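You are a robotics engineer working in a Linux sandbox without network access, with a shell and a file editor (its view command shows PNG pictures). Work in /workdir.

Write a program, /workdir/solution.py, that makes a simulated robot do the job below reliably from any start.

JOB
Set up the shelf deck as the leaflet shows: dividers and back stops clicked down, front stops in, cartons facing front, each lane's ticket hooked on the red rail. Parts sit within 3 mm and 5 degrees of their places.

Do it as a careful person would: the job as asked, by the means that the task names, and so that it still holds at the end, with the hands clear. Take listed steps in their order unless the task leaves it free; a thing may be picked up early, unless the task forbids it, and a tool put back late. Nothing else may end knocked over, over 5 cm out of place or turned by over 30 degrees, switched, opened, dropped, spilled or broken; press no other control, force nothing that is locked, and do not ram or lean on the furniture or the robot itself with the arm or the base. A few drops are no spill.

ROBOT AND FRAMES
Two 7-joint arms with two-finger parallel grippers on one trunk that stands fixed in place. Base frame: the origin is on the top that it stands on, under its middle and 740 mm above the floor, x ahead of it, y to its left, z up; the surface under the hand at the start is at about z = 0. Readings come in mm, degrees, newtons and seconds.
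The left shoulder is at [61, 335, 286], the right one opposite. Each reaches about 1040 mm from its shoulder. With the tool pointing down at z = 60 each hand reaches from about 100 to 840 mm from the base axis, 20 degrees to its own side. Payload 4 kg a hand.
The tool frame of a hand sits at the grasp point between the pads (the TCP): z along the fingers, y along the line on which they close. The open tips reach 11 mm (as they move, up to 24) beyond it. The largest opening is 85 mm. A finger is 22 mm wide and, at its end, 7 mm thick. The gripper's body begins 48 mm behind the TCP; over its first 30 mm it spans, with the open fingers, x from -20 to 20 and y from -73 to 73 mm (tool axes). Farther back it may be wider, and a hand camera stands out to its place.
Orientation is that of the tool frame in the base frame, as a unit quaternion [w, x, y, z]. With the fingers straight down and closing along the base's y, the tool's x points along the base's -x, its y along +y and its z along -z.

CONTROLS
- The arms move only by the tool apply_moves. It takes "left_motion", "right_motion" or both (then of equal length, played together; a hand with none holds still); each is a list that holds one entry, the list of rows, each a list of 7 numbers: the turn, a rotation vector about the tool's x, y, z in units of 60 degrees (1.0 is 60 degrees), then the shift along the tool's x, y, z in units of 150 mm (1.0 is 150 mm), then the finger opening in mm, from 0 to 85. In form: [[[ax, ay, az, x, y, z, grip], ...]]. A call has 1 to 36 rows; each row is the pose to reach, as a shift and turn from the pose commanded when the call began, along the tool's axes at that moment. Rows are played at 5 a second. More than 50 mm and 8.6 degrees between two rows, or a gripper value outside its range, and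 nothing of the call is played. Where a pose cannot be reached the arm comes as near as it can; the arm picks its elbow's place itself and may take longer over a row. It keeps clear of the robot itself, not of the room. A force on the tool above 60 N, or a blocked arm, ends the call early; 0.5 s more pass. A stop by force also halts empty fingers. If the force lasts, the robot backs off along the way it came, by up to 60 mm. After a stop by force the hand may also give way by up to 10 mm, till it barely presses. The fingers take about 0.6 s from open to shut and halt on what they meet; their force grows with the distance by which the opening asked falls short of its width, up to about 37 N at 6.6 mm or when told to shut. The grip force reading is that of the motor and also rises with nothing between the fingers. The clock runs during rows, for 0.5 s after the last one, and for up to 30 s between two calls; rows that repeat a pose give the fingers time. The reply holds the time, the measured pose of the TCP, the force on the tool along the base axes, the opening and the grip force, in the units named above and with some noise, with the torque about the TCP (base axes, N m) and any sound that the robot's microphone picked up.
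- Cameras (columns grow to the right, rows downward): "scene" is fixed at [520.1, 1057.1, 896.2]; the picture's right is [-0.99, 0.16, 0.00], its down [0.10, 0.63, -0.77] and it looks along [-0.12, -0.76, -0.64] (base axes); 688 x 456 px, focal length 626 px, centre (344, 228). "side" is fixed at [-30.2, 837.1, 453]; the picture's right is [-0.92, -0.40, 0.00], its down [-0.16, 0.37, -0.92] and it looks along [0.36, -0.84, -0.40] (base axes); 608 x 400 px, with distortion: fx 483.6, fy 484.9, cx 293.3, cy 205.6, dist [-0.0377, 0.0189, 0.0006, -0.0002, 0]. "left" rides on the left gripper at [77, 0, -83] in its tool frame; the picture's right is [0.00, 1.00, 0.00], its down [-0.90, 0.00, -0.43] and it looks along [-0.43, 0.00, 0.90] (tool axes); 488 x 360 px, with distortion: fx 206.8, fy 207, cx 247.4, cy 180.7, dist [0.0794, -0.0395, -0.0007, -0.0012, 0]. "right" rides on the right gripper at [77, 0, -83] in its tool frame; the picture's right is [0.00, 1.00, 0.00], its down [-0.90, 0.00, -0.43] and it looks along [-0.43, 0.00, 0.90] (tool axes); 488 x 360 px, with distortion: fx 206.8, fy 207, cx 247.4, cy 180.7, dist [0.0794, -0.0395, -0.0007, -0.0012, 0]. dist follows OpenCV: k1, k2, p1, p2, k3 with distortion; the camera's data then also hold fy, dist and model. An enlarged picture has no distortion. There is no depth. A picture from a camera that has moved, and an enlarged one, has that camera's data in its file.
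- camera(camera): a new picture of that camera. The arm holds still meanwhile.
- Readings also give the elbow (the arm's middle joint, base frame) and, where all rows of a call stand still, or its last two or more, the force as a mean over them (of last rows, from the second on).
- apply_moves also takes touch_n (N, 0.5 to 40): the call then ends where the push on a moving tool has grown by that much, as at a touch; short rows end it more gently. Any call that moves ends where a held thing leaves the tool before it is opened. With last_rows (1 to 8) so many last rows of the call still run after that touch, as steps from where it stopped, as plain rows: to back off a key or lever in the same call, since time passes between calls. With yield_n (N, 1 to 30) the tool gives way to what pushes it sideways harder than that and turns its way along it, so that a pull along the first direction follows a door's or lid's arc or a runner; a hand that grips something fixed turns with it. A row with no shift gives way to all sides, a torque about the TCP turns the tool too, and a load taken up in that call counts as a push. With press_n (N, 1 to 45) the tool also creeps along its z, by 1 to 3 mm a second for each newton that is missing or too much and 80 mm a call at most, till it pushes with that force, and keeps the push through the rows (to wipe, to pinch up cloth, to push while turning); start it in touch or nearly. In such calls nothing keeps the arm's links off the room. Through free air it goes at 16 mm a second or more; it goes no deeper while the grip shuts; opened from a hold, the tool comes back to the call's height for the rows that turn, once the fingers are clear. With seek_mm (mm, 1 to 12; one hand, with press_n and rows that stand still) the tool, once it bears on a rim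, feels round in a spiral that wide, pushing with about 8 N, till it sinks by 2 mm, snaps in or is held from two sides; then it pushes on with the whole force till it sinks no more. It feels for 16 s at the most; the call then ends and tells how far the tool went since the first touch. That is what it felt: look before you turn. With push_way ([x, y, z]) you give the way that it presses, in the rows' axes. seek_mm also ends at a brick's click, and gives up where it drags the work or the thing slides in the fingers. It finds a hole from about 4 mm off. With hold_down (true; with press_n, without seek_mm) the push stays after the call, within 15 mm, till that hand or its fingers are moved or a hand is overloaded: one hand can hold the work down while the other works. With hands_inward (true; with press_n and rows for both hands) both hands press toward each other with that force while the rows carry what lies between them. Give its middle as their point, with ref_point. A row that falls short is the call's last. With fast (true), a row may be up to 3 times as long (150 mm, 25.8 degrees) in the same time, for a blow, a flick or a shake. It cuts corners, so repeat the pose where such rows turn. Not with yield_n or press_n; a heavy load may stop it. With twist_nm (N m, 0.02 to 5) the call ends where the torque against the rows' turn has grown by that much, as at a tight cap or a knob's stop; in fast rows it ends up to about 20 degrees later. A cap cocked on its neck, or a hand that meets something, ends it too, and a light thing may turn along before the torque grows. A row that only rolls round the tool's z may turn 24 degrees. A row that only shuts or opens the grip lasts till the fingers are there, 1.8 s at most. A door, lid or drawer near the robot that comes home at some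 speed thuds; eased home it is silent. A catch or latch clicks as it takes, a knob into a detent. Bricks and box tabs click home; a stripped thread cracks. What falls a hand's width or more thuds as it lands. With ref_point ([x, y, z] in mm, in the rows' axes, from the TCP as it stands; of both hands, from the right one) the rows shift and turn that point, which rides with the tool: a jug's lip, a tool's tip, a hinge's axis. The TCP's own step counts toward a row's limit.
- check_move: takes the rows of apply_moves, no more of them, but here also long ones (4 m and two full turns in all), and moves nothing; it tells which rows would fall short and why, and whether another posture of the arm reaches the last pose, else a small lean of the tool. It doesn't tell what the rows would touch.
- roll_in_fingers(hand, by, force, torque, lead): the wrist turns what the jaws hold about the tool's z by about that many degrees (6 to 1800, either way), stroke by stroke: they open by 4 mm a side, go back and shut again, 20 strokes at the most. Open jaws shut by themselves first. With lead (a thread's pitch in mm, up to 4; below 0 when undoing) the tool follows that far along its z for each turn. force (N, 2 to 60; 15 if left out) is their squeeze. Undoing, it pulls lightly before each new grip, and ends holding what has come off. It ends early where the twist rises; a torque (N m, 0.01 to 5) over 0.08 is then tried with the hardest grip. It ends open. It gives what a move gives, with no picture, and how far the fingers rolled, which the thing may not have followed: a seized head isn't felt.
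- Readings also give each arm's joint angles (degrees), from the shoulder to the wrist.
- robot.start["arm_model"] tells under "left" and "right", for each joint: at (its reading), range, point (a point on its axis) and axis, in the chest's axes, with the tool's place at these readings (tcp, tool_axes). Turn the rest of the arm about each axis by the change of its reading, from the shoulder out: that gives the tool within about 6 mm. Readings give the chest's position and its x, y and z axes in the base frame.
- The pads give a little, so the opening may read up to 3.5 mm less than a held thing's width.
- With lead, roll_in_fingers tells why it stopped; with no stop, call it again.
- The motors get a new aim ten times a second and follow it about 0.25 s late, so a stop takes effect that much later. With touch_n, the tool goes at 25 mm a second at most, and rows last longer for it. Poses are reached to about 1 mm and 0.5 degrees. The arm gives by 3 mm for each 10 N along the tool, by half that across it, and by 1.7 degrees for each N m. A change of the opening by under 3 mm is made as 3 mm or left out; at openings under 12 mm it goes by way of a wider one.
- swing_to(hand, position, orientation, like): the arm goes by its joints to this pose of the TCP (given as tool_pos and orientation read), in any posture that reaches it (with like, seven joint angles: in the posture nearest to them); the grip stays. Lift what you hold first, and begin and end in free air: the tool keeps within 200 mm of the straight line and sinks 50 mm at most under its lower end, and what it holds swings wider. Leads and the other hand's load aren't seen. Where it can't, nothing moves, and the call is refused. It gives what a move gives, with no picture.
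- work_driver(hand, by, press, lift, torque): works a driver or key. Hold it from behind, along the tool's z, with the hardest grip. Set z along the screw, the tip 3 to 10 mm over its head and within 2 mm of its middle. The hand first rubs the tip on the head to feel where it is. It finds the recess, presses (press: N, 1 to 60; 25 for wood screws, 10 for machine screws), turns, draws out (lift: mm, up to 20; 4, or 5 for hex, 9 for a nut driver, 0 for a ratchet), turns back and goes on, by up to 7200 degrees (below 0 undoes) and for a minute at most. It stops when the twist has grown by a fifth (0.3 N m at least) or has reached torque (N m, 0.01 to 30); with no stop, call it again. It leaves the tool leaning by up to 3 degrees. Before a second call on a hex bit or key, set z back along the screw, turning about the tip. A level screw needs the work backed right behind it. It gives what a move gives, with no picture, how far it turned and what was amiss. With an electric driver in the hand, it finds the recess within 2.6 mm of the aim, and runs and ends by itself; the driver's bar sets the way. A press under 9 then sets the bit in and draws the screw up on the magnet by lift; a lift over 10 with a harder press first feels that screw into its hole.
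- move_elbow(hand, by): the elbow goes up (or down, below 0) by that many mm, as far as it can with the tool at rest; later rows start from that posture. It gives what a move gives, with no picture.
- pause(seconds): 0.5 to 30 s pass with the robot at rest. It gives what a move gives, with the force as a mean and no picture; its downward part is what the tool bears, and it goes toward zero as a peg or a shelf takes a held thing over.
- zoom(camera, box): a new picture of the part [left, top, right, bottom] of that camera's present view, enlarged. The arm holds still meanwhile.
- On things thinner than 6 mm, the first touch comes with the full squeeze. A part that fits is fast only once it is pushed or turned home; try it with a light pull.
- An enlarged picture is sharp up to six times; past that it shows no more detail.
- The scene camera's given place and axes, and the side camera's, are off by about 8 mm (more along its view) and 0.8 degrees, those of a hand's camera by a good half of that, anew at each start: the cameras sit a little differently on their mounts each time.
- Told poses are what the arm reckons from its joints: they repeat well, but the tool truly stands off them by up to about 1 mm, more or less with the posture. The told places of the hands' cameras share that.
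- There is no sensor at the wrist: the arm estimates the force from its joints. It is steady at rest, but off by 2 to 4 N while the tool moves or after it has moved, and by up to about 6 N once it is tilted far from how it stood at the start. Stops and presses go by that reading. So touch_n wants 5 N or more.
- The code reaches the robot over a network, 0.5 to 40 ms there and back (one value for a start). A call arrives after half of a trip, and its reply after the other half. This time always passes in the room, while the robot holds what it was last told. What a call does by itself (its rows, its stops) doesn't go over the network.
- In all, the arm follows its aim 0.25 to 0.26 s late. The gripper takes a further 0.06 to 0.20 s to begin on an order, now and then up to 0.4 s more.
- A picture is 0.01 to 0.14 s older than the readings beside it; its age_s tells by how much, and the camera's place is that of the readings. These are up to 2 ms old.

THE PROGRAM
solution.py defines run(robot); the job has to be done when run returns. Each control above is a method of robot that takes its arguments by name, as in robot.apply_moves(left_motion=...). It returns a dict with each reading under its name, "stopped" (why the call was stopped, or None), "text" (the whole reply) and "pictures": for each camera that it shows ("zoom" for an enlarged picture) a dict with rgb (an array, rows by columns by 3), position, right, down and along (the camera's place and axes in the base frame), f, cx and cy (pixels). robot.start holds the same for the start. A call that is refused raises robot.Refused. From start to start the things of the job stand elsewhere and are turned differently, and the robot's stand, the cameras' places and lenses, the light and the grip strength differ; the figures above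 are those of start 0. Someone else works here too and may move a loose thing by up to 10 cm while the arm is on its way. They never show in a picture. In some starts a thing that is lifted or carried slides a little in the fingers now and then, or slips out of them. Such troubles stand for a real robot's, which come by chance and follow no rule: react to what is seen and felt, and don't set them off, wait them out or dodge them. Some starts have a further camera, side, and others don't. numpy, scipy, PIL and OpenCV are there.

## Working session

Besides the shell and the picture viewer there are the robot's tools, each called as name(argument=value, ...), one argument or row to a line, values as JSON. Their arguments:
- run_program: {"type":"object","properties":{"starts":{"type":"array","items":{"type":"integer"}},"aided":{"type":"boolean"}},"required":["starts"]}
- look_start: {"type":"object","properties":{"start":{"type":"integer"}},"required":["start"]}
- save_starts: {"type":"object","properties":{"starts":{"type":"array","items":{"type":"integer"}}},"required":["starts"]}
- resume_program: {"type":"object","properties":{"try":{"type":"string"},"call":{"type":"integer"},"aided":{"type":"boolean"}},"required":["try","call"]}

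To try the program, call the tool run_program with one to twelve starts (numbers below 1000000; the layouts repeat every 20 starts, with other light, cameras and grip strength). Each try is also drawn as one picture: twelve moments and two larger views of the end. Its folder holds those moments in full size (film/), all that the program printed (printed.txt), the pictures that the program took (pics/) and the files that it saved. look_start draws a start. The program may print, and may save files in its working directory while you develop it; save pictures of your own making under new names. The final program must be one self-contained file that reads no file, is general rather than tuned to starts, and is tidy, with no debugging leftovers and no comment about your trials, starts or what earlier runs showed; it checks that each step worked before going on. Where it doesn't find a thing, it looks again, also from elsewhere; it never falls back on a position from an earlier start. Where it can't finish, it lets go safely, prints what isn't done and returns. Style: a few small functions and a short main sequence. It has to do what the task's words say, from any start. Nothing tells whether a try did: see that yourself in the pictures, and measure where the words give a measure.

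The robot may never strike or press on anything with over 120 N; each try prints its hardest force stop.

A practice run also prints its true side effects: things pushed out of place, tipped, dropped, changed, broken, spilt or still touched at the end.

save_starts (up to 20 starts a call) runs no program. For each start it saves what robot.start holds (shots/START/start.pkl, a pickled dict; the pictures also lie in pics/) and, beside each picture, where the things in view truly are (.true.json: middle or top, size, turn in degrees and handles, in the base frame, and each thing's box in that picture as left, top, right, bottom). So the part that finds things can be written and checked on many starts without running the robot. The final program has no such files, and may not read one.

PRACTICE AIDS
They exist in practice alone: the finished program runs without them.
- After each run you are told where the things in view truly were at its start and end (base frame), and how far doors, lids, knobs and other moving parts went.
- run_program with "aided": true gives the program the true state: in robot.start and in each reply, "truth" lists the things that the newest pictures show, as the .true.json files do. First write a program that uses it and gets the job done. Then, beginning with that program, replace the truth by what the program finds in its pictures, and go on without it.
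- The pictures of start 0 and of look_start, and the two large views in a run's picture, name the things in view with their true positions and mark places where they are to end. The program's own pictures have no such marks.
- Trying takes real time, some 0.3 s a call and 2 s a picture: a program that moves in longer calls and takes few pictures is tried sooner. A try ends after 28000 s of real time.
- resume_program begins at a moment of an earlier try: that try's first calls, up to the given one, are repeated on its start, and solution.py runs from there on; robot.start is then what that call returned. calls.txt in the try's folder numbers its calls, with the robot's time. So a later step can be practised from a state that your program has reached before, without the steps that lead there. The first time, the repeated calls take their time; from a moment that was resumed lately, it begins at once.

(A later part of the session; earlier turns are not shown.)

```bash
cd /workdir && cat dev/src/0* dev/src/10* dev/src/20* dev/src/25*
```

```text
import collections
import contextlib
import dataclasses
import functools
import itertools

import cv2
import numpy as np
from scipy.optimize import least_squares
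from scipy.spatial import ConvexHull
from scipy.spatial.transform import Rotation


# ---------------------------------------------------------------- geometry (mm, degrees)

def pose(x=0.0, y=0.0, z=0.0, yaw=0.0, pitch=0.0, roll=0.0):
    T = np.eye(4)
    T[:3, :3] = Rotation.from_euler("xyz", [roll, pitch, yaw], degrees=True).as_matrix()
    T[:3, 3] = x, y, z
    return T


def twist(v):
    """The pose of a shift v[:3] and a rotation vector v[3:]."""
    T = np.eye(4)
    T[:3, :3] = Rotation.from_rotvec(np.radians(v[3:6])).as_matrix()
    T[:3, 3] = v[:3]
    return T


def untwist(T):
    return np.r_[T[:3, 3], np.degrees(Rotation.from_matrix(T[:3, :3]).as_rotvec())]


def inverse(T):
    return np.linalg.inv(T)


def apply(T, points):
    return np.asarray(points, float) @ T[:3, :3].T + T[:3, 3]


def heading(T):
    return np.degrees(np.arctan2(T[1, 0], T[0, 0]))


def offset(A, B):
    """Distance and angle between two poses."""
    v = untwist(inverse(A) @ B)
    return np.linalg.norm(v[:3]), np.linalg.norm(v[3:])


def raised(T, by):
    return pose(z=by) @ T


def box(x0, x1, y0, y1, z0, z1):
    return np.array([[x, y, z] for x in (x0, x1) for y in (y0, y1) for z in (z0, z1)], float)


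def plate(half_outline, axis, a, b):
    """A plate from a to b along an axis, its outline mirrored about the upright middle line."""
    return np.array([np.insert([s * u, z], axis, t) for u, z in half_outline for s in (-1, 1) for t in (a, b)], float)


def drum(radius, z0, z1):
    return np.array([[radius * np.cos(a), radius * np.sin(a), z] for a in np.arange(8) * np.pi / 4 for z in (z0, z1)])


def hole(x, y, z, half_x, half_y):
    return np.array([[x + a * half_x, y + b * half_y, z] for a, b in ((-1, -1), (1, -1), (1, 1), (-1, 1))], float)


class Shape:
    """Convex solids and the rims of holes, with points sampled along their edges."""

    def __init__(self, solids, rims=(), step=3.0, bevel=0.0):
        self.solids, self.planes = solids, []
        self.corners = np.vstack(solids)
        self.half = np.ptp(self.corners, axis=0) / 2
        self.middle = self.corners.min(0) + self.half
        edges = []
        for corners in solids:
            hull = ConvexHull(corners)
            normals = hull.equations[:, :3]
            self.planes.append(np.unique(hull.equations.round(5), axis=0))
            for i, k in np.ndindex(hull.neighbors.shape):
                j = hull.neighbors[i, k]
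                if j > i and normals[i] @ normals[j] < 0.999:
                    edges.append((*corners[np.delete(hull.simplices[i], k)], normals[i], normals[j]))
        for rim in rims:
            normal = np.cross(rim[1] - rim[0], rim[2] - rim[1])
            normal /= np.linalg.norm(normal)
            edges += [(a, b, normal, normal) for a, b in zip(rim, np.roll(rim, -1, axis=0))]
        samples = []
        for a, b, n1, n2 in edges:
            length = np.linalg.norm(b - a)
            count = int(np.clip(length / step, 1, 30))
            samples += [(a + (b - a) * (k + 0.5) / count, (b - a) / length, n1, n2) for k in range(count)]
        samples = np.array(samples)
        open_air = self.distance(samples[:, 0] + 0.3 * (samples[:, 2] + samples[:, 3])) > 0
        self.points, self.tangents, self.n1, self.n2 = samples[open_air].transpose(1, 0, 2)
        self.frame = np.vstack([self.corners, self.points])
        self.points = self.points - bevel * (self.n1 + self.n2)

    def distance(self, points):
        """A lower bound of each point's distance to the solids, negative inside them."""
        return np.min([(points @ p[:, :3].T + p[:, 3]).max(axis=-1) for p in self.planes], axis=0)

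    def nearest(self, points, limit):
        """The least distance of some points to the solids, if under a limit."""
        near = (np.abs(points - self.middle) < self.half + limit).all(1)
        return min(limit, self.distance(points[near]).min()) if near.any() else limit

    def hides(self, points, eye, margin=-0.05):
        """Which points have a solid between themselves and the eye."""
        rays = eye - points
        hidden = np.zeros(len(points), bool)
        for p in self.planes:
            slope = rays @ p[:, :3].T
            t = (margin - points @ p[:, :3].T - p[:, 3]) / np.where(np.abs(slope) < 1e-9, 1e-9, slope)
            enter = np.where(slope < 0, t, 0).max(axis=1).clip(0)
            leave = np.where(slope < 0, 1, t).min(axis=1).clip(None, 1)
            hidden |= leave > enter
        return hidden

    def probes(self):
        """Points inside the shape, beginning near its middle, and points a little way outside it."""
        random = np.random.default_rng(0)
        points = random.uniform(self.corners.min(0) - 14, self.corners.max(0) + 14, (60000, 3))
        distance = self.distance(points)
        inside, outside = points[distance < -0.5][:60], points[(distance > 7) & (distance < 14)][:60]
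        return inside[np.linalg.norm(inside - inside.mean(0), axis=1).argsort()], outside

    def seen_from(self, eye):
        rays = eye - self.points
        rays /= np.linalg.norm(rays, axis=1, keepdims=True)
        facing = np.maximum((rays * self.n1).sum(1), (rays * self.n2).sum(1)) > 0.05
        return facing & ~self.hides(self.points, eye)


def gap_between(shape, T, bodies, limit):
    """The least distance, if under a limit, from a shape at a pose to bodies, each a shape and its pose."""
    for other, U in bodies:
        M = inverse(U) @ T
        if np.linalg.norm(apply(M, shape.middle) - other.middle) < np.linalg.norm(shape.half) + np.linalg.norm(other.half) + limit:
            limit = shape.nearest(apply(inverse(M), other.frame), other.nearest(apply(M, shape.frame), max(limit, 0)))
            if limit <= 0:
                return 0.0
    return limit


def resting_poses(shape):
    """The ways in which a shape can lie on a top."""
    hull, areas = ConvexHull(shape.corners), {}
    for corners, plane in zip(shape.corners[hull.simplices], hull.equations.round(3)):
        areas[tuple(plane)] = areas.get(tuple(plane), 0) + np.linalg.norm(np.cross(*(corners[1:] - corners[0]))) / 2
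    rests = []
    for plane in (plane for plane, area in areas.items() if area > 0.04 * hull.area):
        rests.append(pose(z=-plane[3]))
        rests[-1][:3, :3] = Rotation.align_vectors([[0, 0, -1]], [plane[:3]])[0].as_matrix()
    return rests

# ---------------------------------------------------------------- the things of the job
# Every part's frame has x toward the shelf's back, y to the left and z up from its underside.

DECK_TOP = 34.0
LANES = (64.0, 0.0, -64.0)
DIVIDER_LINES = (96.0, 32.0, -32.0, -96.0)

DECK = Shape(
    [box(-83.2, 86.8, -112, 112, 0, DECK_TOP), box(-85.9, -83.2, -112, 112, 0, DECK_TOP + 12)]
    + [box(x - 3.8, x + 3.8, y - 2.8, y + 2.8, DECK_TOP, DECK_TOP + 7.6) for x in (-69, 69) for y in DIVIDER_LINES]
    + [box(24.4, 39.6, y - 3.6, y + 3.6, DECK_TOP, DECK_TOP + 7.6) for y in LANES],
    [hole(-62.1, y, DECK_TOP, 1.9, 22.5) for y in LANES])
DIVIDER = Shape(
    [plate([(77, 1), (77, 43), (72.5, 53.3), (62, 58)], 1, -1.5, 1.5)]
    + [box(x - 8, x + 8, -7, 7, 0, 9) for x in (-69, 69)], step=2.0)
BACK_STOP = Shape(
    [plate([(14, 0), (21, 16), (21, 68), (15, 74)], 0, -20, -16), box(-16, 22, -14, 14, 0, 9)],
    [hole(0, 0, 9, 8.6, 4.65), hole(0, 0, 0, 8.6, 4.65)[::-1]], step=2.0)
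FRONT_STOP = Shape([plate([(22, 0), (22, 42), (18, 46)], 0, -1.5, 1.5)], step=1.5)
CARTON = Shape([box(-17, 17, -28, 28, 0, 100)])
TICKET = Shape([box(-4.5, -2.2, -24, 24, 0, 22), box(-4.5, 4.3, -24, 24, 22, 38), box(2, 4.3, -24, 24, 11, 22)], step=2.0)
SLOT_RACK = Shape([box(-22, 22, -115, 115, 0, 16)], [hole(0, y, 16, 1.9, 23) for y in (-78, 0, 78)], step=5.0)
HOOK_RACK = Shape([box(-20, 20, -115, 115, 0, 12), box(-1, 1, -115, 115, 12, 42)], step=5.0)
LEAFLET_FACE = pose(pitch=30.2)
LEAFLET = Shape([apply(LEAFLET_FACE, box(0, 2, -213, 213, 0, 305))],
                [apply(LEAFLET_FACE @ pose(pitch=-90), hole(141, 0, 0, *half)) for half in ((133, 68), (44.3, 203))], step=10.0)

COLUMN = Shape([drum(54, 0, 330)], step=20.0)
TRUNK = Shape([drum(50, 0, 120)], step=20.0)

# Mean and spread of each colour, as View.tints gives it.
COLOURS = {"pink": [(0.1, 0.3, -0.22), (0.5, 0.13, 0.08)], "green": [(0.0, 0.08, 0.29), (0.5, 0.11, 0.1)],
           "blue": [(0.0, -0.45, 0.01), (0.5, 0.16, 0.07)], "grey": [(0.05, 0.1, 0.01), (0.4, 0.032, 0.035)],
           "black": [(-0.85, 0.09, 0.0), (0.38, 0.09, 0.06)], "wood": [(0.0, 0.68, 0.06), (0.5, 0.17, 0.08)]}


def tip_reach(gap):
    """How far the finger tips stand beyond the TCP."""
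    return np.sqrt(57.5 ** 2 - (gap / 2 - 5.5) ** 2) - 33.3


@functools.lru_cache(maxsize=None)
def hand_shape(gap, whole=True):
    """The gripper in the tool frame; the whole hand also has its camera and the wrist."""
    y, tip = gap / 2, tip_reach(gap)
    elbow = np.interp(gap, [0, 50, 85], [57, 62, 63]), np.interp(gap, [0, 85], [-65, -90])

    def link(half_x, outline):
        return [np.array([[x, s * u, z] for u, z in outline for x in (-half_x, half_x)]) for s in (-1, 1)]

    return Shape(
        link(11, [(y, tip), (y + 7, tip), (y + 8, tip - 38), (y, tip - 38)])
        + link(8, [(y + 7, tip - 14), (y + 15, tip - 36), (y + 32, tip - 49), (y + 2, tip - 50)])
        + link(19.5, [(y + 2, tip - 44), (y + 8, tip - 39), (y + 14, tip - 44), (19, -78), (7, -78)])
        + link(14, [(y + 22, tip - 46), (y + 31, tip - 48), (elbow[0] + 7, elbow[1]), (elbow[0] + 5, elbow[1] - 8), (30, -90)])
        + [box(-20, 20, -30, 30, -78, -48), box(-23, 23, -38, 38, -100, -78), drum(42, -150, -100)]
        + whole * [drum(48, -330, -150), box(60, 101, -16, 16, -117, -81), box(-62, 75, -21, 21, -124, -83),
                   box(20, 83, -47, 47, -170, -139)], step=7.0)
class Grasp:
    """The tool's pose in a part's frame, the width between the pads and how poor a hold it is."""

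    def __init__(self, T, width, cost=0.0):
        self.pose, self.width, self.cost = T, width, cost

    def opening(self, slack):
        return max(13, round(self.width + slack))


def pinches(axis, width, point, over, cost=0.0):
    """Grasps from all round that close along one of a part's axes, with the tips so far over a point."""
    y, u, v = np.roll(np.eye(3), -axis, axis=0)
    grasps = []
    for angle, flip in itertools.product(np.radians(range(0, 360, 10)), (1, -1)):
        z = np.cos(angle) * u + np.sin(angle) * v
        T = pose(*(point + (over - tip_reach(width)) * z))
        T[:3, :3] = np.c_[np.cross(flip * y, z), flip * y, z]
        grasps.append(Grasp(T, width, cost))
    return grasps


def printed(x, ys, zs, marked):
    """A face of a part as points, its normal, and which of the points carry a pale mark."""
    y, z = (a.ravel() for a in np.meshgrid(np.linspace(*ys, 24), np.linspace(*zs, 24)))
    return np.c_[np.full(y.size, x), y, z], np.array([np.sign(x), 0, 0]), marked(y, z)


@dataclasses.dataclass(eq=False)
class Kind:
    name: str
    shape: Shape
    grasps: list = ()
    hover: float = 0.0          # height over its place at which a part is lined up
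    entry: float = 0.0          # height at which it would land on a rim if it were out of line
    clicks: bool = False
    soft: bool = False
    prints: list = ()           # faces that tell its front from its back
    two_sided: bool = False


DECKS, LEAFLETS = Kind("deck", DECK), Kind("leaflet", LEAFLET)
SLOT_RACKS, HOOK_RACKS = Kind("rack of the front stops", SLOT_RACK), Kind("rack of the tickets", HOOK_RACK)
DIVIDERS = Kind(
    "divider", DIVIDER, hover=28, entry=7.6, clicks=True, two_sided=True,
    grasps=pinches(1, 3, (0, 0, 47), 12) + pinches(1, 3, (-25, 0, 47), 12, 4) + pinches(1, 3, (25, 0, 47), 12, 4)
    + pinches(2, 57, (0, 0, 29.5), 0, 6))
BACK_STOPS = Kind(
    "back stop", BACK_STOP, hover=64, entry=7.6, clicks=True,
    grasps=pinches(0, 4, (-18, 0, 63), 11) + pinches(1, 42, (-18, 0, 60), 6, 6)
    + pinches(1, 28, (10, 0, 4.5), 12, 3) + pinches(2, 9, (14, 0, 4.5), 10, 2))
FRONT_STOPS = Kind(
    "front stop", FRONT_STOP, hover=72, entry=10, two_sided=True,
    grasps=pinches(0, 3, (0, 0, 37), 9) + pinches(1, 44, (0, 0, 34), 6, 3) + pinches(1, 44, (0, 0, 16), 0.7, 6))
CARTONS = Kind(
    "carton", CARTON, hover=106, entry=36, soft=True,
    grasps=pinches(0, 34, (0, 0, 90), 8) + pinches(1, 56, (0, 0, 90), 8) + pinches(0, 34, (0, 0, 90), 2, 2)
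    + pinches(1, 56, (0, 0, 90), 2, 2) + pinches(0, 34, (0, 0, 40), 8, 4) + pinches(1, 56, (0, 0, 40), 8, 4),
    prints=[printed(-17, (-24, 24), (16, 64), lambda y, z: np.hypot(y, z - 44) < 12.5),
            printed(17, (-24, 24), (4, 58), lambda y, z: (abs(y) < 17) & (abs(z - 28) < 14))])
TICKETS = Kind(
    "ticket", TICKET, hover=40, entry=22,
    grasps=pinches(1, 48, (-7, 0, 31), 5) + pinches(0, 8.8, (0, 0, 31), 5, 2) + pinches(1, 48, (0, 0, 10), 1, 6),
    prints=[printed(-4.5, (-23, 23), (1, 37), lambda y, z: (abs(y) < 20) & (abs(z - 19) < 12))])


@dataclasses.dataclass(eq=False)
class Thing:
    kind: Kind
    colour: str
    pose: np.ndarray
    seat: np.ndarray = None     # its place on the deck, once it sits there

    @property
    def shape(self):
        return self.kind.shape

    @property
    def corners(self):
        return apply(self.pose, self.shape.corners)

    @property
    def middle(self):
        return apply(self.pose, self.shape.middle)cat: 'dev/src/0*': No such file or directory
```

```bash
cd /workdir && cat dev/src/30* dev/src/35* 
```

```text
# ---------------------------------------------------------------- pictures

def camera_pose(picture):
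    T = pose(*picture["position"])
    T[:3, :3] = Rotation.from_matrix(np.c_[picture["right"], picture["down"], picture["along"]]).as_matrix()
    return T


class View:
    """A picture without distortion, and the camera that took it."""

    def __init__(self, picture, arm):
        self.f, self.centre = picture["f"], np.array([picture["cx"], picture["cy"]]) - 0.5
        self.rgb = np.ascontiguousarray(picture["rgb"])
        self.valid = np.ones(self.rgb.shape[:2], np.uint8)
        if "dist" in picture:
            K = np.array([[self.f, 0, self.centre[0]], [0, self.f, self.centre[1]], [0, 0, 1]])
            lens = K.copy()
            lens[1, 1] = picture["fy"]
            maps = cv2.initUndistortRectifyMap(lens, np.array(picture["dist"]), None, K, self.rgb.shape[1::-1], cv2.CV_32FC1)
            self.rgb = cv2.remap(self.rgb, *maps, cv2.INTER_CUBIC, borderMode=cv2.BORDER_REPLICATE)
            self.valid = cv2.remap(self.valid, *maps, cv2.INTER_NEAREST)
        self.valid = cv2.erode(self.valid, np.ones((7, 7)), borderValue=0)
        self.log = cv2.GaussianBlur(np.log(self.rgb.astype(np.float32) + 15), (0, 0), 0.8)
        self.arm, self.told, self.shift, self.edge_maps = arm, camera_pose(picture), np.eye(4), {}
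        self.hands = [(hand_shape(round(a.gap), whole=a is not arm), a.tool) for a in (arm, arm.other)]

    @property
    def camera(self):
        return self.shift @ self.told @ self.arm.mount

    def project(self, points, camera=None):
        q = apply(inverse(self.camera if camera is None else camera), points)
        return self.f * q[..., :2] / np.maximum(q[..., 2:], 1.0) + self.centre

    def scale(self, point):
        """Pixels per mm at a point."""
        return self.f / max(apply(inverse(self.camera), point)[2], 20.0)

    def lookup(self, image, points):
        """The values of a map of this picture at some points; the border's for those beyond it."""
        u, v = np.rint(self.project(points)).astype(int).T
        return image[v.clip(0, image.shape[0] - 1), u.clip(0, image.shape[1] - 1)]

    def shows(self, points, others=()):
        """Which points lie in the picture and are hidden neither by the hands nor by other things."""
        ok = self.lookup(self.valid, points) > 0
        for shape, T, margin in [(*hand, 0.5) for hand in self.hands] + [(*other, -0.05) for other in others]:
            back = inverse(T)
            ok &= ~shape.hides(apply(back, points), apply(back, self.camera[:3, 3]), margin)
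        return ok

    def free(self):
        """The pixels that the hands leave free."""
        u, v = np.meshgrid(*(np.arange(2, n, 4) for n in self.valid.shape[::-1]))
        rays = np.c_[(np.c_[u.ravel(), v.ravel()] - self.centre) / self.f, np.ones(u.size)]
        free = self.shows(apply(self.camera, 500 * rays)).reshape(u.shape).astype(np.float32)
        return cv2.resize(cv2.erode(free, np.ones((3, 3))), self.valid.shape[::-1])

    def tints(self):
        """Brightness, red against blue and green against both, each measured from the table's."""
        tints = self.log @ np.float32([[1 / 3, 1, -0.5], [1 / 3, 0, 1], [1 / 3, -1, -0.5]])
        spots = spread_over(np.arange(100, 650, 15), np.arange(-500, 560, 15), [0])[:, :3, 3]
        table = self.lookup(tints, spots[self.shows(spots)])
        return tints - np.float32([np.percentile(table[:, 0], 35), *np.median(table[:, 1:], axis=0)])

    def likeness(self, colour):
        mean, spread = np.float32(COLOURS[colour])
        return np.exp(-0.125 * (((self.tints - mean) / spread) ** 2).sum(2) ** 2)


class Edges:
    """For the visible edge points of a shape at a pose, the edges found beside them in a view."""

    def __init__(self, shape, T, view, reach, others=()):
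        points = apply(T, shape.points)
        use = shape.seen_from(apply(inverse(T), view.camera[:3, 3])) & view.shows(points, others)
        self.view, self.count, self.scale = view, use.sum(), view.scale(points.mean(0))
        self.points, self.normals, self.found = np.zeros((0, 3)), np.zeros((0, 2)), np.zeros((0, 2))
        if not self.count:
            return
        uv = view.project(points[use])
        along = view.project(apply(T, shape.points + 0.01 * shape.tangents)[use]) - uv
        along /= np.linalg.norm(along, axis=1, keepdims=True) + 1e-12
        across = along[:, ::-1] * [-1, 1]
        radius = max(2.0, reach * self.scale)
        s = np.arange(-int(2 * radius) - 2, int(2 * radius) + 3) / 2
        lines = [(uv[:, None] + e * along[:, None] + s[:, None] * across[:, None]).astype(np.float32) for e in (-1.5, 0, 1.5)]
        profile = np.mean([cv2.remap(view.log, xy, None, cv2.INTER_LINEAR, borderMode=cv2.BORDER_REPLICATE) for xy in lines], 0)
        g = 2 * np.sqrt((np.gradient(profile, axis=1) ** 2).mean(2))
        peak = (g[:, 1:-1] >= g[:, :-2]) & (g[:, 1:-1] >= g[:, 2:]) & (g[:, 1:-1] > 0.012)
        merit = peak * np.sqrt(g[:, 1:-1]) * np.exp(-(s[1:-1] / radius) ** 2)
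        i, k = np.arange(len(uv)), merit.argmax(1) + 1
        before, at, after = g[i, k - 1], g[i, k], g[i, k + 1]
        shift = s[k] + 0.25 * (before - after) / np.minimum(before - 2 * at + after, -1e-9)
        hit = merit.max(1) > 0
        self.points, self.normals, self.found = shape.points[use][hit], across[hit], (uv + shift[:, None] * across)[hit]

    def errors(self, T, camera=None):
        """How far, in mm, the shape's edges at pose T miss the found ones."""
        uv = self.view.project(apply(T, self.points), camera)
        return ((uv - self.found) * self.normals).sum(1) / self.scale


def solve(errors, x, sigma, spread):
    """Robust least squares, from x on, for small corrections whose expected sizes are sigma (0: fixed).

    Neighbouring edge points err alike, so that each counts for a fraction of a measurement."""
    sigma, x = np.array(sigma, float), x.copy()
    free = np.flatnonzero(sigma)
    for _ in range(4):
        e = errors(x)
        J = np.array([errors(x + 0.01 * np.eye(len(x))[k]) - e for k in free]).T / 0.01
        w = 1 / (1 + (e / spread) ** 2) / max(spread, 0.3) ** 2 / 12
        prior = np.diag(sigma[free] ** -2.0)
        x[free] -= np.linalg.solve(J.T * w @ J + prior, J.T * w @ e + prior @ x[free])
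    return x


def fit(shape, T, views, sigma, reach=3.0, others=(), pivot=None):
    """Pull a shape onto the edges in the views. Its pose may change along and about the pivot's axes.

    Returns the pose and the share of its visible edge points that have an edge on them."""
    pivot = T if pivot is None else pivot
    start = inverse(pivot) @ T
    x = np.zeros(6)
    for r in [reach * 0.7 ** k for k in range(12) if reach * 0.7 ** k > 0.7] + [0.7, 0.7]:
        edges = [Edges(shape, T, view, r, others) for view in views]
        if sum(len(e.points) for e in edges) < 8:
            return T, 0.0
        spread = max(r / 4, 0.4 / max(e.scale for e in edges))
        x = solve(lambda v: np.concatenate([e.errors(pivot @ twist(v) @ start) for e in edges]), x, sigma, spread)
        T = pivot @ twist(x) @ start
    hits = sum((np.abs(e.errors(T)) < max(0.5, 1.0 / e.scale)).sum() for e in edges)
    return T, hits / sum(e.count for e in edges)


def edge_maps(view, tolerance):
    """For eight directions, how clearly an edge of that direction passes within tolerance pixels."""
    gx, gy = (cv2.Sobel(view.log, cv2.CV_32F, *order, scale=1 / 8) for order in ((1, 0), (0, 1)))
    xx, yy, xy = (cv2.blur((a * b).mean(2), (3, 3)) for a, b in ((gx, gx), (gy, gy), (gx, gy)))
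    strength = np.clip((np.hypot(xx - yy, 2 * xy) ** 0.5 - 0.008) / 0.03, 0, 1)
    angle = 0.5 * np.arctan2(2 * xy, xx - yy)
    disc = cv2.getStructuringElement(cv2.MORPH_ELLIPSE, (2 * int(tolerance / 2) + 1,) * 2)
    maps = [cv2.dilate(strength * np.square(np.square(np.square(np.sin(angle - k * np.pi / 8)))), disc) for k in range(8)]
    return np.dstack([cv2.GaussianBlur(m, (0, 0), max(tolerance / 3, 0.5)) for m in maps]).astype(np.float16)


def edge_scores(shape, poses, view, tolerance, count=100):
    """How well the edges in a view bear out each of many poses of a shape, from 0 to 1."""
    pixels = round(tolerance * view.scale(poses[:, :3, 3].mean(0)))
    if pixels not in view.edge_maps:
        view.edge_maps[pixels] = edge_maps(view, pixels)
    maps = view.edge_maps[pixels]
    pick = np.linspace(0, len(shape.points) - 1, count).astype(int)
    points, tangents, n1, n2 = (a[pick].astype(np.float32) for a in (shape.points, shape.tangents, shape.n1, shape.n2))
    h, w = view.valid.shape
    scores = []
    for M in np.array_split((inverse(view.camera) @ poses).astype(np.float32), len(poses) // 4000 + 1):
        turn = M[:, :3, :3].transpose(0, 2, 1)
        q, d = points @ turn + M[:, None, :3, 3], tangents @ turn
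        facing = np.minimum((n1 @ turn * q).sum(2), (n2 @ turn * q).sum(2)) < 0
        xy = q[..., :2] / np.maximum(q[..., 2:], 1)
        along = d[..., :2] - xy * d[..., 2:]
        k = np.rint(np.arctan2(along[..., 1], along[..., 0]) * 8 / np.pi).astype(int) % 8
        u, v = np.rint(view.f * xy + view.centre).astype(int).transpose(2, 0, 1)
        inside = (u >= 0) & (u < w) & (v >= 0) & (v < h)
        value = np.where(inside, maps[v * inside, u * inside, k], 0.15)
        scores.append((value * facing).sum(1) / np.maximum(facing.sum(1), 1))
    return np.concatenate(scores)


def spread_over(xs, ys, yaws, rest=np.eye(4)):
    """All poses with these places and turns on the top, for one way of resting on it."""
    poses = np.repeat(np.array([pose(yaw=a) @ rest for a in yaws])[None], len(xs) * len(ys), axis=0)
    poses[:, :, :2, 3] += np.stack(np.meshgrid(xs, ys), -1).reshape(-1, 1, 2)
    return poses.reshape(-1, 4, 4)
ON_TOP = (5, 5, 0, 0, 0, 5)


def colour_volume(views, colour, low, size, step):
    """For a grid of points, the share of the views that show a colour there."""
    volume = np.zeros((size[2], size[1], size[0], 2), np.float32)
    for view in views:
        image = np.dstack([view.likeness(colour) * view.free, view.free])
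        K = np.array([[view.f, 0, view.centre[0]], [0, view.f, view.centre[1]], [0, 0, 1]])
        P = K @ (inverse(view.camera) @ pose(*low))[:3] * [step, step, step, 1]
        for k, layer in enumerate(volume):
            layer += cv2.warpPerspective(image, np.c_[P[:, :2], P[:, 3] + k * P[:, 2]], tuple(size[:2]), flags=cv2.WARP_INVERSE_MAP | 1)
    return (volume[..., 0] / np.maximum(volume[..., 1], 2.5)).T


def colour_guesses(shape, colour, views, area, rests, known, step=4.0):
    """The poses at which a shape fills a patch of a colour best. Rests are its ways of lying on the top."""
    inside, outside = shape.probes
    rim = np.ceil(np.linalg.norm(outside - inside[0], axis=1).max() / step).astype(int) + 1
    low = np.array([area[0], area[2], 0]) - step * np.array([rim, rim, 0])
    top = max(apply(rest, outside)[:, 2].max() for rest in rests)
    size = np.array([area[1] - area[0] + 2 * rim * step, area[3] - area[2] + 2 * rim * step, top + 2 * step]) / step
    volume = colour_volume(views, colour, low, size.astype(int), step)
    poses, scores = [], []
    for rest in rests:
        layer = round(apply(rest, inside[0])[2] / step)
        cells = np.argwhere(volume[rim:-rim, rim:-rim, layer] > 0.4) + rim
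        cells = np.c_[cells, np.full(len(cells), layer)]
        for other, T in known:
            cells = cells[other.distance(apply(inverse(T), low + step * cells)) > 0]
        for yaw in range(0, 360, 4) if len(cells) else ():
            T = pose(yaw=yaw) @ rest
            T[:2, 3] -= apply(T, inside[0])[:2]
            shares = []
            for probes in (inside, outside):
                x, y, z = np.rint(apply(T, probes) / step).astype(int).T
                shares.append(volume[cells[:, :1] + x[z >= 0], cells[:, 1:2] + y[z >= 0], z[z >= 0]].mean(1))
            score = shares[0] - 0.7 * shares[1]
            for k in score.argsort()[-150:]:
                poses.append(T + np.outer([*(low + step * cells[k])[:2], 0, 0], [0, 0, 0, 1]))
                scores.append(score[k])
    return np.reshape(poses, (-1, 4, 4)), np.array(scores)


def best_views(shape, T, views, count):
    points = apply(T, shape.probes[0])
    return sorted(views, key=lambda view: -view.lookup(view.free, points).mean() ** 2 / np.linalg.norm(view.camera[:3, 3] - points[0]))[:count]


def edge_guesses(shape, views, area, rests, yaws, step):
    """Poses all over an area, with how well the edges in the views bear them out."""
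    poses = np.vstack([spread_over(np.arange(*area[:2], step), np.arange(*area[2:], step), yaws, rest) for rest in rests])
    return poses, np.mean([edge_scores(shape, poses, view, step) for view in views], axis=0)


def candidates(shape, poses, scores, views, count, known=(), sigma=ON_TOP, reach=4):
    """Of many guesses, the one that fits best at each of the likeliest places, with its merit; the best come first."""
    middles, scores, found = poses[:, :3] @ [*shape.middle, 1], scores.copy(), []
    while len(found) < count and len(scores) and scores.max() > 0.15:
        distances = np.linalg.norm(middles - middles[scores.argmax()], axis=1)
        near = np.flatnonzero(distances < 22)
        near = near[scores[near].argsort()[-1500:]]
        close = best_views(shape, poses[near[-1]], views, 5)
        edges = np.mean([edge_scores(shape, poses[near], view, reach) for view in close[:4]], axis=0)
        k = near[(scores[near] * edges ** 2).argmax()]
        T, quality = fit(shape, poses[k], close, sigma, reach, known, pose(*middles[k]))
        found.append((quality * np.sqrt(max(scores[k], 0)), T))
        scores[distances < 16] = 0
    return sorted(found, key=lambda f: -f[0])


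def print_match(faces, T, views, others):
    """How well the pale marks on a thing's faces show in the views: below 0 where they should and don't."""
    total = 0.0
    for (points, normal, marked), view in itertools.product(faces, views):
        points = apply(T, points)
        ray = view.camera[:3, 3] - points.mean(0)
        facing = T[:3, :3] @ normal @ ray / np.linalg.norm(ray)
        seen = view.shows(points, others) if facing > 0.2 else np.zeros(len(points), bool)
        if min((seen & marked).sum(), (seen & ~marked).sum()) > 30:
            tint = view.lookup(view.log, points[seen])
            pale = tint.min(1) - 0.6 * tint.max(1)
            total += facing * seen.mean() * (np.nan_to_num(np.corrcoef(pale, marked[seen])[0, 1]) - 0.3)
    return total
```

```bash
cd /workdir && cat dev/src/40* dev/src/45* dev/src/50*
```

```text
# ---------------------------------------------------------------- arms

DOWN = pose(pitch=180)
UPPER_ARM, FOREARM, WRIST = 421.0, 314.0, 310.0
ELBOW_UP = [0, 0, 0, 105, 0, 75, 0]


class Failed(Exception):
    """A step did not work."""


class Missing(Failed):
    """A thing is not where it was thought to be."""

    def __init__(self, thing):
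        super().__init__(f"a {thing.kind.name} is not where it was")
        self.thing = thing


def lean_and_turn(T):
    """A tool's lean from straight down, as a rotation vector, and its turn about its own axis."""
    axis = np.array([T[1, 2], -T[0, 2], 0])
    lean = np.degrees(np.arctan2(np.linalg.norm(axis), -T[2, 2])) * axis / (np.linalg.norm(axis) + 1e-12)
    return lean, heading(twist(np.r_[0, 0, 0, -lean]) @ T @ DOWN)


class Arm:
    def __init__(self, robot, name):
        self.robot, self.name, self.side = robot, name, 1 if name == "left" else -1
        self.other = self.load = self.grasp = None
        self.read(robot.start)
        self.shoulder = np.add(robot.start["chest position"], robot.start["arm_model"][name]["point"][1])
        self.rest = pose(340, 400 * self.side, 330, 180) @ DOWN
        self.grip, self.mount, self.lens = 85.0, np.eye(4), robot.start["pictures"][name]
        self.eye = inverse(self.tool) @ camera_pose(self.lens)

    def read(self, reply):
        self.tool = pose(*reply[self.name + "_tool_pos"])
        self.tool[:3, :3] = Rotation.from_quat(np.roll(reply[self.name + "_orientation"], -1)).as_matrix()
        self.gap, self.squeeze = reply[self.name + "_finger_gap"], reply[self.name + "_gripper_force"]
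        self.joints, self.elbow, self.force = reply[self.name + "_joint angles"], reply[self.name + "_elbow"], reply[self.name + "_ft_force"]  #DEV
        if self.load:
            self.load.pose = self.tool @ inverse(self.grasp.pose)
        return reply

    def bodies(self, T=None):
        """The hand, and what it holds, with the tool at a pose."""
        T = self.tool if T is None else T
        hand = [(hand_shape(round(max(self.gap, self.grip))), T)]
        return hand + [(self.load.shape, T @ inverse(self.grasp.pose))] if self.load else hand

    def strain(self, T):
        """How awkward a pose is for this arm with its elbow up; endless where it is out of reach."""
        reach = T[:3, 3] - WRIST * T[:3, 2] - self.shoulder
        distance = np.linalg.norm(reach)
        bend, roll = self.wrist(T)
        if not (255 < distance < 715 and 12 < bend < 112 and abs(roll) < 165):
            return np.inf
        excess = [abs(roll) - 80, bend - 90, 30 - bend, 300 - distance, distance - 620, -self.side * T[1, 3] - 50]
        return (np.maximum(excess, 0) ** 2 / np.array([40, 15, 12, 30, 60, 150]) ** 2).sum()

    def wrist(self, T):
        """The wrist's bend, and its roll from the middle of its range, with the elbow up."""
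        reach = T[:3, 3] - WRIST * T[:3, 2] - self.shoulder
        distance = np.linalg.norm(reach)
        out = reach / distance
        up = np.array([0, 0, 1]) - out * out[2]
        cosine = min(max((distance ** 2 + FOREARM ** 2 - UPPER_ARM ** 2) / (2 * distance * FOREARM), -1), 1)
        x, y, z = (cosine * out - np.sqrt(1 - cosine ** 2) * up / np.linalg.norm(up)) @ T[:3, :3]
        return np.degrees([np.arctan2(np.hypot(x, y), z), np.arctan2(y, x)])

    def line(self, A, B, step=40.0):
        """Poses from A to B. The tool turns the way round that keeps the wrist off its stop."""
        (lean0, turn0), (lean1, turn1) = lean_and_turn(A), lean_and_turn(B)
        options = []
        for turn in (turn1 - turn0) % 360 - np.array([0, 360]):
            shift, angle = B[:3, 3] - A[:3, 3], abs(turn) + np.linalg.norm(lean1 - lean0)
            count = int(max(np.linalg.norm(shift) / step, angle / 7.5)) + 1
            poses = [twist(np.r_[A[:3, 3] + t * shift, lean0 + t * (lean1 - lean0)]) @ pose(yaw=turn0 + t * turn) @ DOWN
                     for t in np.arange(count + 1) / count]
            if abs(turn) < 20:
                return poses[1:]
            rolls = np.unwrap([self.wrist(T)[1] for T in poses], period=360)
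            options.append((abs(rolls[-1]) > 180, abs(turn), poses[1:]))
        return min(options, key=lambda option: option[:2])[2]

    def motion(self, poses):
        scale = np.array([150, 150, 150, 60, 60, 60])
        rows = [[*np.roll(untwist(inverse(self.tool) @ T) / scale, 3).tolist(), float(self.grip)] for T in poses]
        return {self.name + "_motion": [rows]}

    def can_follow(self, poses):
        some = poses[::-len(poses) // 30][::-1]
        return self.name + " hand would fall short" not in self.robot.check_move(**self.motion(some))

    def holds(self):
        return self.squeeze > 3 and self.gap > 1.5

    def play(self, poses, **options):
        """Move through poses, in as many calls as they need. Returns the last reply."""
        for k in range(0, len(poses), 35):
            rows = poses[k:k + 35]
            reply = self.read(self.robot.apply_moves(**self.motion(rows + rows[-1:]), **options))
            if self.load and not self.holds():
                raise Failed(f"the {self.load.kind.name} slipped out of the {self.name} hand")
            if options and reply["stopped"]:
                break
            if reply["stopped"] or offset(self.tool, rows[-1])[0] > 25:
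                raise Failed(f"the {self.name} arm was held up")
        return reply

    def move(self, target, step=40.0, **options):
        return self.play(self.line(self.tool, target, step), **options)

    def fingers(self, opening):
        self.grip = opening
        self.play([self.tool] * 2)

    def press(self, force, **options):
        """Push straight down with a force, and tell whether something clicked."""
        reply = self.play([self.tool] * 2, press_n=force, push_way=(-self.tool[2, :3]).tolist(), **options)
        return any(sound in str(reply.get("heard")) for sound in ("snap", "click"))

    def swing_to_rest(self):
        """Go to the pose of rest by the joints, which brings the elbow up."""
        if self.tool[2, 3] < self.rest[2, 3] - 20:
            self.move(raised(self.tool, self.rest[2, 3] - self.tool[2, 3]))
        turn = np.roll(Rotation.from_matrix(self.rest[:3, :3]).as_quat(), 1)
        self.read(self.robot.swing_to(hand=self.name, position=self.rest[:3, 3].tolist(), orientation=turn.tolist(), like=ELBOW_UP))

    def viewpoint(self, point, azimuth, tilt, distance):
        """The tool's pose for a look at a point, tilted from straight down toward an azimuth."""
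        return pose(*point, yaw=azimuth) @ pose(pitch=-tilt) @ pose(yaw=90, roll=180) @ pose(z=-distance) @ inverse(self.eye)

    def look(self, points=None, margin=0.0):
        """A whole picture, or one enlarged to some points with a margin in mm."""
        if points is None:
            return View(self.robot.camera(camera=self.name)["pictures"][self.name], self)
        lens, size = self.lens, np.array(self.lens["rgb"].shape[1::-1])
        q = apply(inverse(self.tool @ self.eye @ self.mount), points)
        q[:, 2] = np.maximum(q[:, 2], np.maximum(np.hypot(q[:, 0], q[:, 1]) / 1.5, 20))
        K = np.array([[lens["f"], 0, lens["cx"]], [0, lens.get("fy", lens["f"]), lens["cy"]], [0, 0, 1]])
        uv = cv2.projectPoints(q, np.zeros(3), np.zeros(3), K, np.array(lens.get("dist", [0.0] * 5)))[0].reshape(-1, 2)
        low, high = uv.min(0).clip(0, size), uv.max(0).clip(0, size)
        half = size / 2 * np.clip(((high - low + 2 * margin * lens["f"] / q[:, 2].mean()) / size).max(), 1 / 6, 1)
        middle = np.clip((low + high) / 2, half, size - half)
        reply = self.robot.zoom(camera=self.name, box=[int(v) for v in (*(middle - half), *(middle + half))])
        return View(reply["pictures"]["zoom"], self)
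# ---------------------------------------------------------------- getting about

class Scene:
    """The two arms and what is known of the things round them."""

    def __init__(self, robot):
        self.robot, self.things, self.deck = robot, [], None
        self.left, self.right = self.arms = Arm(robot, "left"), Arm(robot, "right")
        self.left.other, self.right.other = self.right, self.left
        self.posts = [(COLUMN, pose(*arm.shoulder[:2])) for arm in self.arms] + [(TRUNK, np.eye(4))]

    def add(self, kind, T, colour=None):
        self.things.append(Thing(kind, colour, T))
        return self.things[-1]

    def bodies(self, *but):
        return [(thing.shape, thing.pose) for thing in self.things if thing not in but]

    def overhead(self, bodies, T, margin=20.0):
        """A tool pose raised so far that the bodies which go with it pass over all the parts."""
        held = [arm.load for arm in self.arms]
        tops = [t.corners[:, 2].max() for t in self.things if t.kind is not LEAFLETS and t not in held]
        lowest = min(apply(U, shape.corners)[:, 2].min() for shape, U in bodies)
        return raised(T, max(0.0, max(tops + [100.0]) + margin - lowest))

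    def room(self, arm, T, limit):
        """How far, up to a limit, a hand and its load stay from the leaflet, the robot's posts and the other hand."""
        tall = [(t.shape, t.pose) for t in self.things if t.kind is LEAFLETS] + self.posts + arm.other.bodies()
        return min(gap_between(shape, U, tall, limit) for shape, U in arm.bodies(T))


def routes(scene, arm, target):
    """Ways up, across and down to a pose: the plain one first, then higher ones and ones that bow outward."""
    level = max(scene.overhead(arm.bodies(pose(z=-T[2, 3]) @ T), np.eye(4))[2, 3]
                for T in [arm.tool] + arm.line(arm.tool, target, 100))
    for extra, bow in ((0, 0), (60, 0), (30, 100), (130, 0), (30, -100)):
        A, B = (raised(T, max(0, level + extra - T[2, 3])) for T in (arm.tool, target))
        across = arm.line(A, B)
        if bow:
            via = pose(x=bow) @ across[len(across) // 2]
            across = arm.line(A, via) + arm.line(via, B)
        limit = min(scene.room(arm, A, 25), scene.room(arm, B, 25)) - 5
        if limit > 0 and all(scene.room(arm, T, limit) >= limit for T in across):
            up = arm.line(arm.tool, A, 30) + [A] if A[2, 3] > arm.tool[2, 3] + 1 else []
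            down = [B] + arm.line(B, target, 30) if B[2, 3] > target[2, 3] + 1 else []
            yield up + across + down


def go(scene, arm, target):
    """Take the first route that the arm can follow, and tell whether there was one."""
    for route in itertools.islice(routes(scene, arm, target), 3):
        if arm.can_follow(route):
            arm.play(route)
            note("  go", arm.name, target[:3, 3], len(route), offset(arm.tool, target), arm.wrist(arm.tool), arm.joints, arm.elbow[2])  #DEV
            return True
    return False


def park(scene, arm):
    if offset(arm.tool, arm.rest)[0] > 10:
        go(scene, arm, arm.rest)
    arm.swing_to_rest()
    note("  parked", arm.name, arm.joints)  #DEV


def travel(scene, arm, target):
    """Go to a pose. Where that fails, get the other arm out of the way, and then this one into its plain posture."""
    for hindrance in (arm.other, arm):
        if go(scene, arm, target):
            return
        park(scene, hindrance)
    if not go(scene, arm, target):
        raise Failed(f"the {arm.name} arm finds no way")
# ---------------------------------------------------------------- finding the things

# Places of the tool (x, y, z, turn) for looking round, in the deck's frame, and whether the deck is in full view.
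LOOKOUTS = {"left": [(-20, 50, 300, 0, True), (60, -30, 220, 90, True), (20, 130, 280, 180, True), (-20, 0, 220, 270, True),
                     (10, 330, 280, 250, False), (30, 290, 280, 100, False)],
            "right": [(70, -340, 300, 110, False), (60, -30, 220, 90, True), (20, -130, 280, 180, True), (-70, -240, 300, -160, False),
                      (150, -220, 300, -90, False), (-20, 0, 220, -90, True), (0, -130, 280, -10, True), (100, -300, 300, -40, False)]}
UPRIGHT = [np.eye(4)]
HALF_TURN = pose(yaw=180)
LANE_COLOURS = ("pink", "green", "blue")


def surroundings(point, radius):
    return point[0] - radius, point[0] + radius, point[1] - radius, point[1] + radius


def find_deck(scene, arm):
    for x, y in ((330, 120), (400, -80), (450, 300), (520, 100)):
        travel(scene, arm, pose(x, y, 300) @ DOWN)
        views = [arm.look()]
        guesses = edge_guesses(DECK, views, surroundings((x, y), 180), UPRIGHT, range(-24, 25, 4), 8)
        for merit, T in candidates(DECK, *guesses, views, 2, sigma=(10, 10, 10, 1, 1, 5), reach=8):
            note("deck", merit, T)  #DEV
            if merit > 0.4:
                return scene.add(DECKS, pose(*T[:2, 3], yaw=heading(T)))
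    raise Failed("the deck is not in sight")


def calibrate(arm, views, deck):
    """Work out how a hand's camera sits on its mount from views all round the deck. Returns the deck's pose."""
    def errors(x, edges):
        return [e.errors(deck @ twist(x[6:]), e.view.told @ twist(x[:6])) for e in edges]

    x = np.zeros(12)
    for radius, step in ((20, 4), (8, 2), (0, 2)):
        edges, T = [], deck @ twist(x[6:])
        for view in views:
            near = np.arange(-radius, radius + 1, step)
            poses = spread_over(T[0, 3] + near, T[1, 3] + near, [heading(T)])
            best = poses[edge_scores(DECK, poses, view, step).argmax()]
            edges.append(Edges(DECK, fit(DECK, best, [view], (10, 10, 10, 1, 1, 1), 1.5 * step)[0], view, 0.7))
        for spread in (10, 2, 0.3):
            x = solve(lambda v: np.concatenate(errors(v, edges)), x, (6, 6, 6, 0.6, 0.6, 0.6, 20, 20, 0.3, 0.05, 0.05, 3), spread)
        arm.mount = twist(x[:6])
    misses = [np.median(np.abs(e)) if len(e) else np.inf for e in errors(x, edges)]
    note("mount", arm.name, x[:6], deck @ twist(x[6:]), misses)  #DEV
    if sum(miss < 0.4 for miss in misses) < 3:
        raise Failed(f"the views of the {arm.name} camera do not agree")
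    return deck @ twist(x[6:])


def look_round(scene, arm):
    """Whole views of the work from many sides, taken with a camera that is calibrated on the way."""
    views, close = [], []
    for x, y, z, turn, sees_deck in LOOKOUTS[arm.name]:
        if go(scene, arm, scene.deck.pose @ pose(x, y, z, turn) @ DOWN):
            views.append(arm.look())
            if sees_deck:
                close.append(arm.look(scene.deck.corners, 25))
    scene.deck.pose = calibrate(arm, close, scene.deck.pose)
    return views


def look_about(scene, point, radius, turn=0):
    """Whole views of a place from several sides, by the arms that get there."""
    views = []
    for arm in sorted(scene.arms, key=lambda arm: -arm.side * point[1]):
        spots = [arm.viewpoint([*point[:2], 30], azimuth + turn, 25, 240 + radius) for azimuth in range(0, 360, 60)]
        for T in sorted((T for T in spots if arm.strain(T) < 8), key=lambda T: arm.wrist(T)[1]):
            if len(views) < 5 and not arm.load:
                with contextlib.suppress(Failed):
                    travel(scene, arm, T)
                    views.append(arm.look())
    return views


def spot(scene, kind, colour, count, views, area, rests):
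    """Up to so many things of a kind that are not known yet, with how well the views bear them out."""
    known, found = scene.bodies(), []
    if kind is LEAFLETS:
        guesses = edge_guesses(LEAFLET, best_views(LEAFLET, pose(np.mean(area[:2]), np.mean(area[2:])), views, 3), area, rests, range(-25, 26, 3), 10)
        options = candidates(LEAFLET, *guesses, views, 3, known, (10, 10, 0, 0, 0, 3), 10)
    else:
        options = candidates(kind.shape, *colour_guesses(kind.shape, colour, views, area, rests, known), views, 2 * count + 3, known)
    for merit, T in options:
        inside = apply(T, kind.shape.probes[0])
        apart = all((shape.distance(apply(inverse(U), inside)) < 3 * (shape is kind.shape)).mean() < 0.25 for shape, U in known)
        note("   option", kind.name, colour, merit, T, apart) if apart else None  #DEV
        if apart and merit > 0.3 and len(found) < count:
            found.append(T)
            known.append((kind.shape, T))
    return found


def find(scene, kind, colour, count, views, area, rests):
    """Add so many things of a kind to the scene. Where the views don't show them, look again from elsewhere."""
    found = []
    for attempt in range(3):
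        found += [scene.add(kind, T, colour) for T in spot(scene, kind, colour, count - len(found), views, area, rests)]
        if len(found) == count:
            return found
        x0, x1, y0, y1 = area
        for y in np.linspace(y0, y1, 2 * round((y1 - y0) / 400) + 1)[1::2] if attempt < 2 else ():
            views += look_about(scene, ((x0 + x1) / 2, y), 80 - 50 * attempt, 30 * attempt)
    raise Failed(f"a {kind.name} is not in sight")


def face_front(scene, thing, views, margin=0.0):
    """Turn a thing's frame round where its print shows that it faces the other way."""
    turned = thing.pose @ HALF_TURN
    same, other = (print_match(thing.kind.prints, T, views, scene.bodies(thing)) for T in (thing.pose, turned))
    note("   print", thing.kind.name, thing.colour, thing.pose, same, other)  #DEV
    if other > same + margin:
        thing.pose = turned


def lane_order(view, leaflet, others):
    """The colours of the lanes from left to right in the leaflet's pictures of the cartons, or None if unclear."""
    y, z = (a.ravel() for a in np.meshgrid(np.arange(-50, 50), np.arange(105, 163)))
    orders = set()
    for panel in (0, -135):
        points = apply(leaflet @ LEAFLET_FACE, np.c_[0 * y, y + panel, z])
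        seen = view.shows(points, others)
        if seen.mean() > 0.8:
            tints = view.lookup(view.tints, points[seen])[:, 1:]
            tints -= np.median(tints, axis=0)
            masks = {c: (np.abs(tints - COLOURS[c][0][1:]) < 1.8 * np.array(COLOURS[c][1][1:])).all(1) for c in LANE_COLOURS}
            note("   panel", panel, [(c, m.sum(), np.median(y[seen][m])) for c, m in masks.items()])  #DEV
            if min(mask.sum() for mask in masks.values()) > 40:
                orders.add(tuple(sorted(masks, key=lambda c: -np.median(y[seen][masks[c]]))))
    return orders.pop() if len(orders) == 1 else None


def read_leaflet(scene, leaflet):
    panels = apply(leaflet.pose @ LEAFLET_FACE, box(0, 0, -190, 55, 100, 170))
    for arm, turn in itertools.product(scene.arms, (10, -10, 25)):
        with contextlib.suppress(Failed):
            travel(scene, arm, arm.viewpoint(panels.mean(0), heading(leaflet.pose) + turn, 45, 380))
            order = lane_order(arm.look(panels, 40), leaflet.pose, scene.bodies(leaflet))
            if order:
                return order
    raise Failed("the leaflet cannot be read")


def take_stock(scene, views):
    """Find the leaflet, the racks and all the parts."""
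    x, y = scene.deck.pose[:2, 3]
    table = x - 300, x + 340, y - 480, y + 480
    find(scene, LEAFLETS, None, 1, views, (x + 120, x + 330, y - 250, y + 250), UPRIGHT)
    for colour in LANE_COLOURS:
        find(scene, CARTONS, colour, 2, views, table, UPRIGHT)
    find(scene, DIVIDERS, "grey", 4, views, table, UPRIGHT)
    find(scene, BACK_STOPS, "black", 3, views, table, UPRIGHT + [pose(z=20, pitch=-90)])
    rack, = find(scene, SLOT_RACKS, "wood", 1, views, table, UPRIGHT)
    for along in (-78, 0, 78):
        scene.add(FRONT_STOPS, rack.pose @ pose(0, along, 5))
    rack, = find(scene, HOOK_RACKS, "wood", 1, views, table, UPRIGHT)
    tickets = [find(scene, TICKETS, c, 1, views, surroundings(rack.middle, 130), [pose(z=20)])[0] for c in LANE_COLOURS]
    rack.pose = pose(*np.mean([t.middle for t in tickets], axis=0)[:2], yaw=heading(tickets[0].pose))
    for thing in scene.things:
        if thing.kind.prints:
            face_front(scene, thing, views)


def survey(scene):
    """Find everything, and return the colours of the lanes from left to right."""
    for arm in sorted(scene.arms, key=lambda arm: -abs(arm.tool[1, 3])):
        arm.swing_to_rest()
    scene.deck = find_deck(scene, scene.left)
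    views = look_round(scene, scene.left)
    park(scene, scene.left)
    views += look_round(scene, scene.right)
    park(scene, scene.right)
    take_stock(scene, views)
    return read_leaflet(scene, scene.things[1])
```

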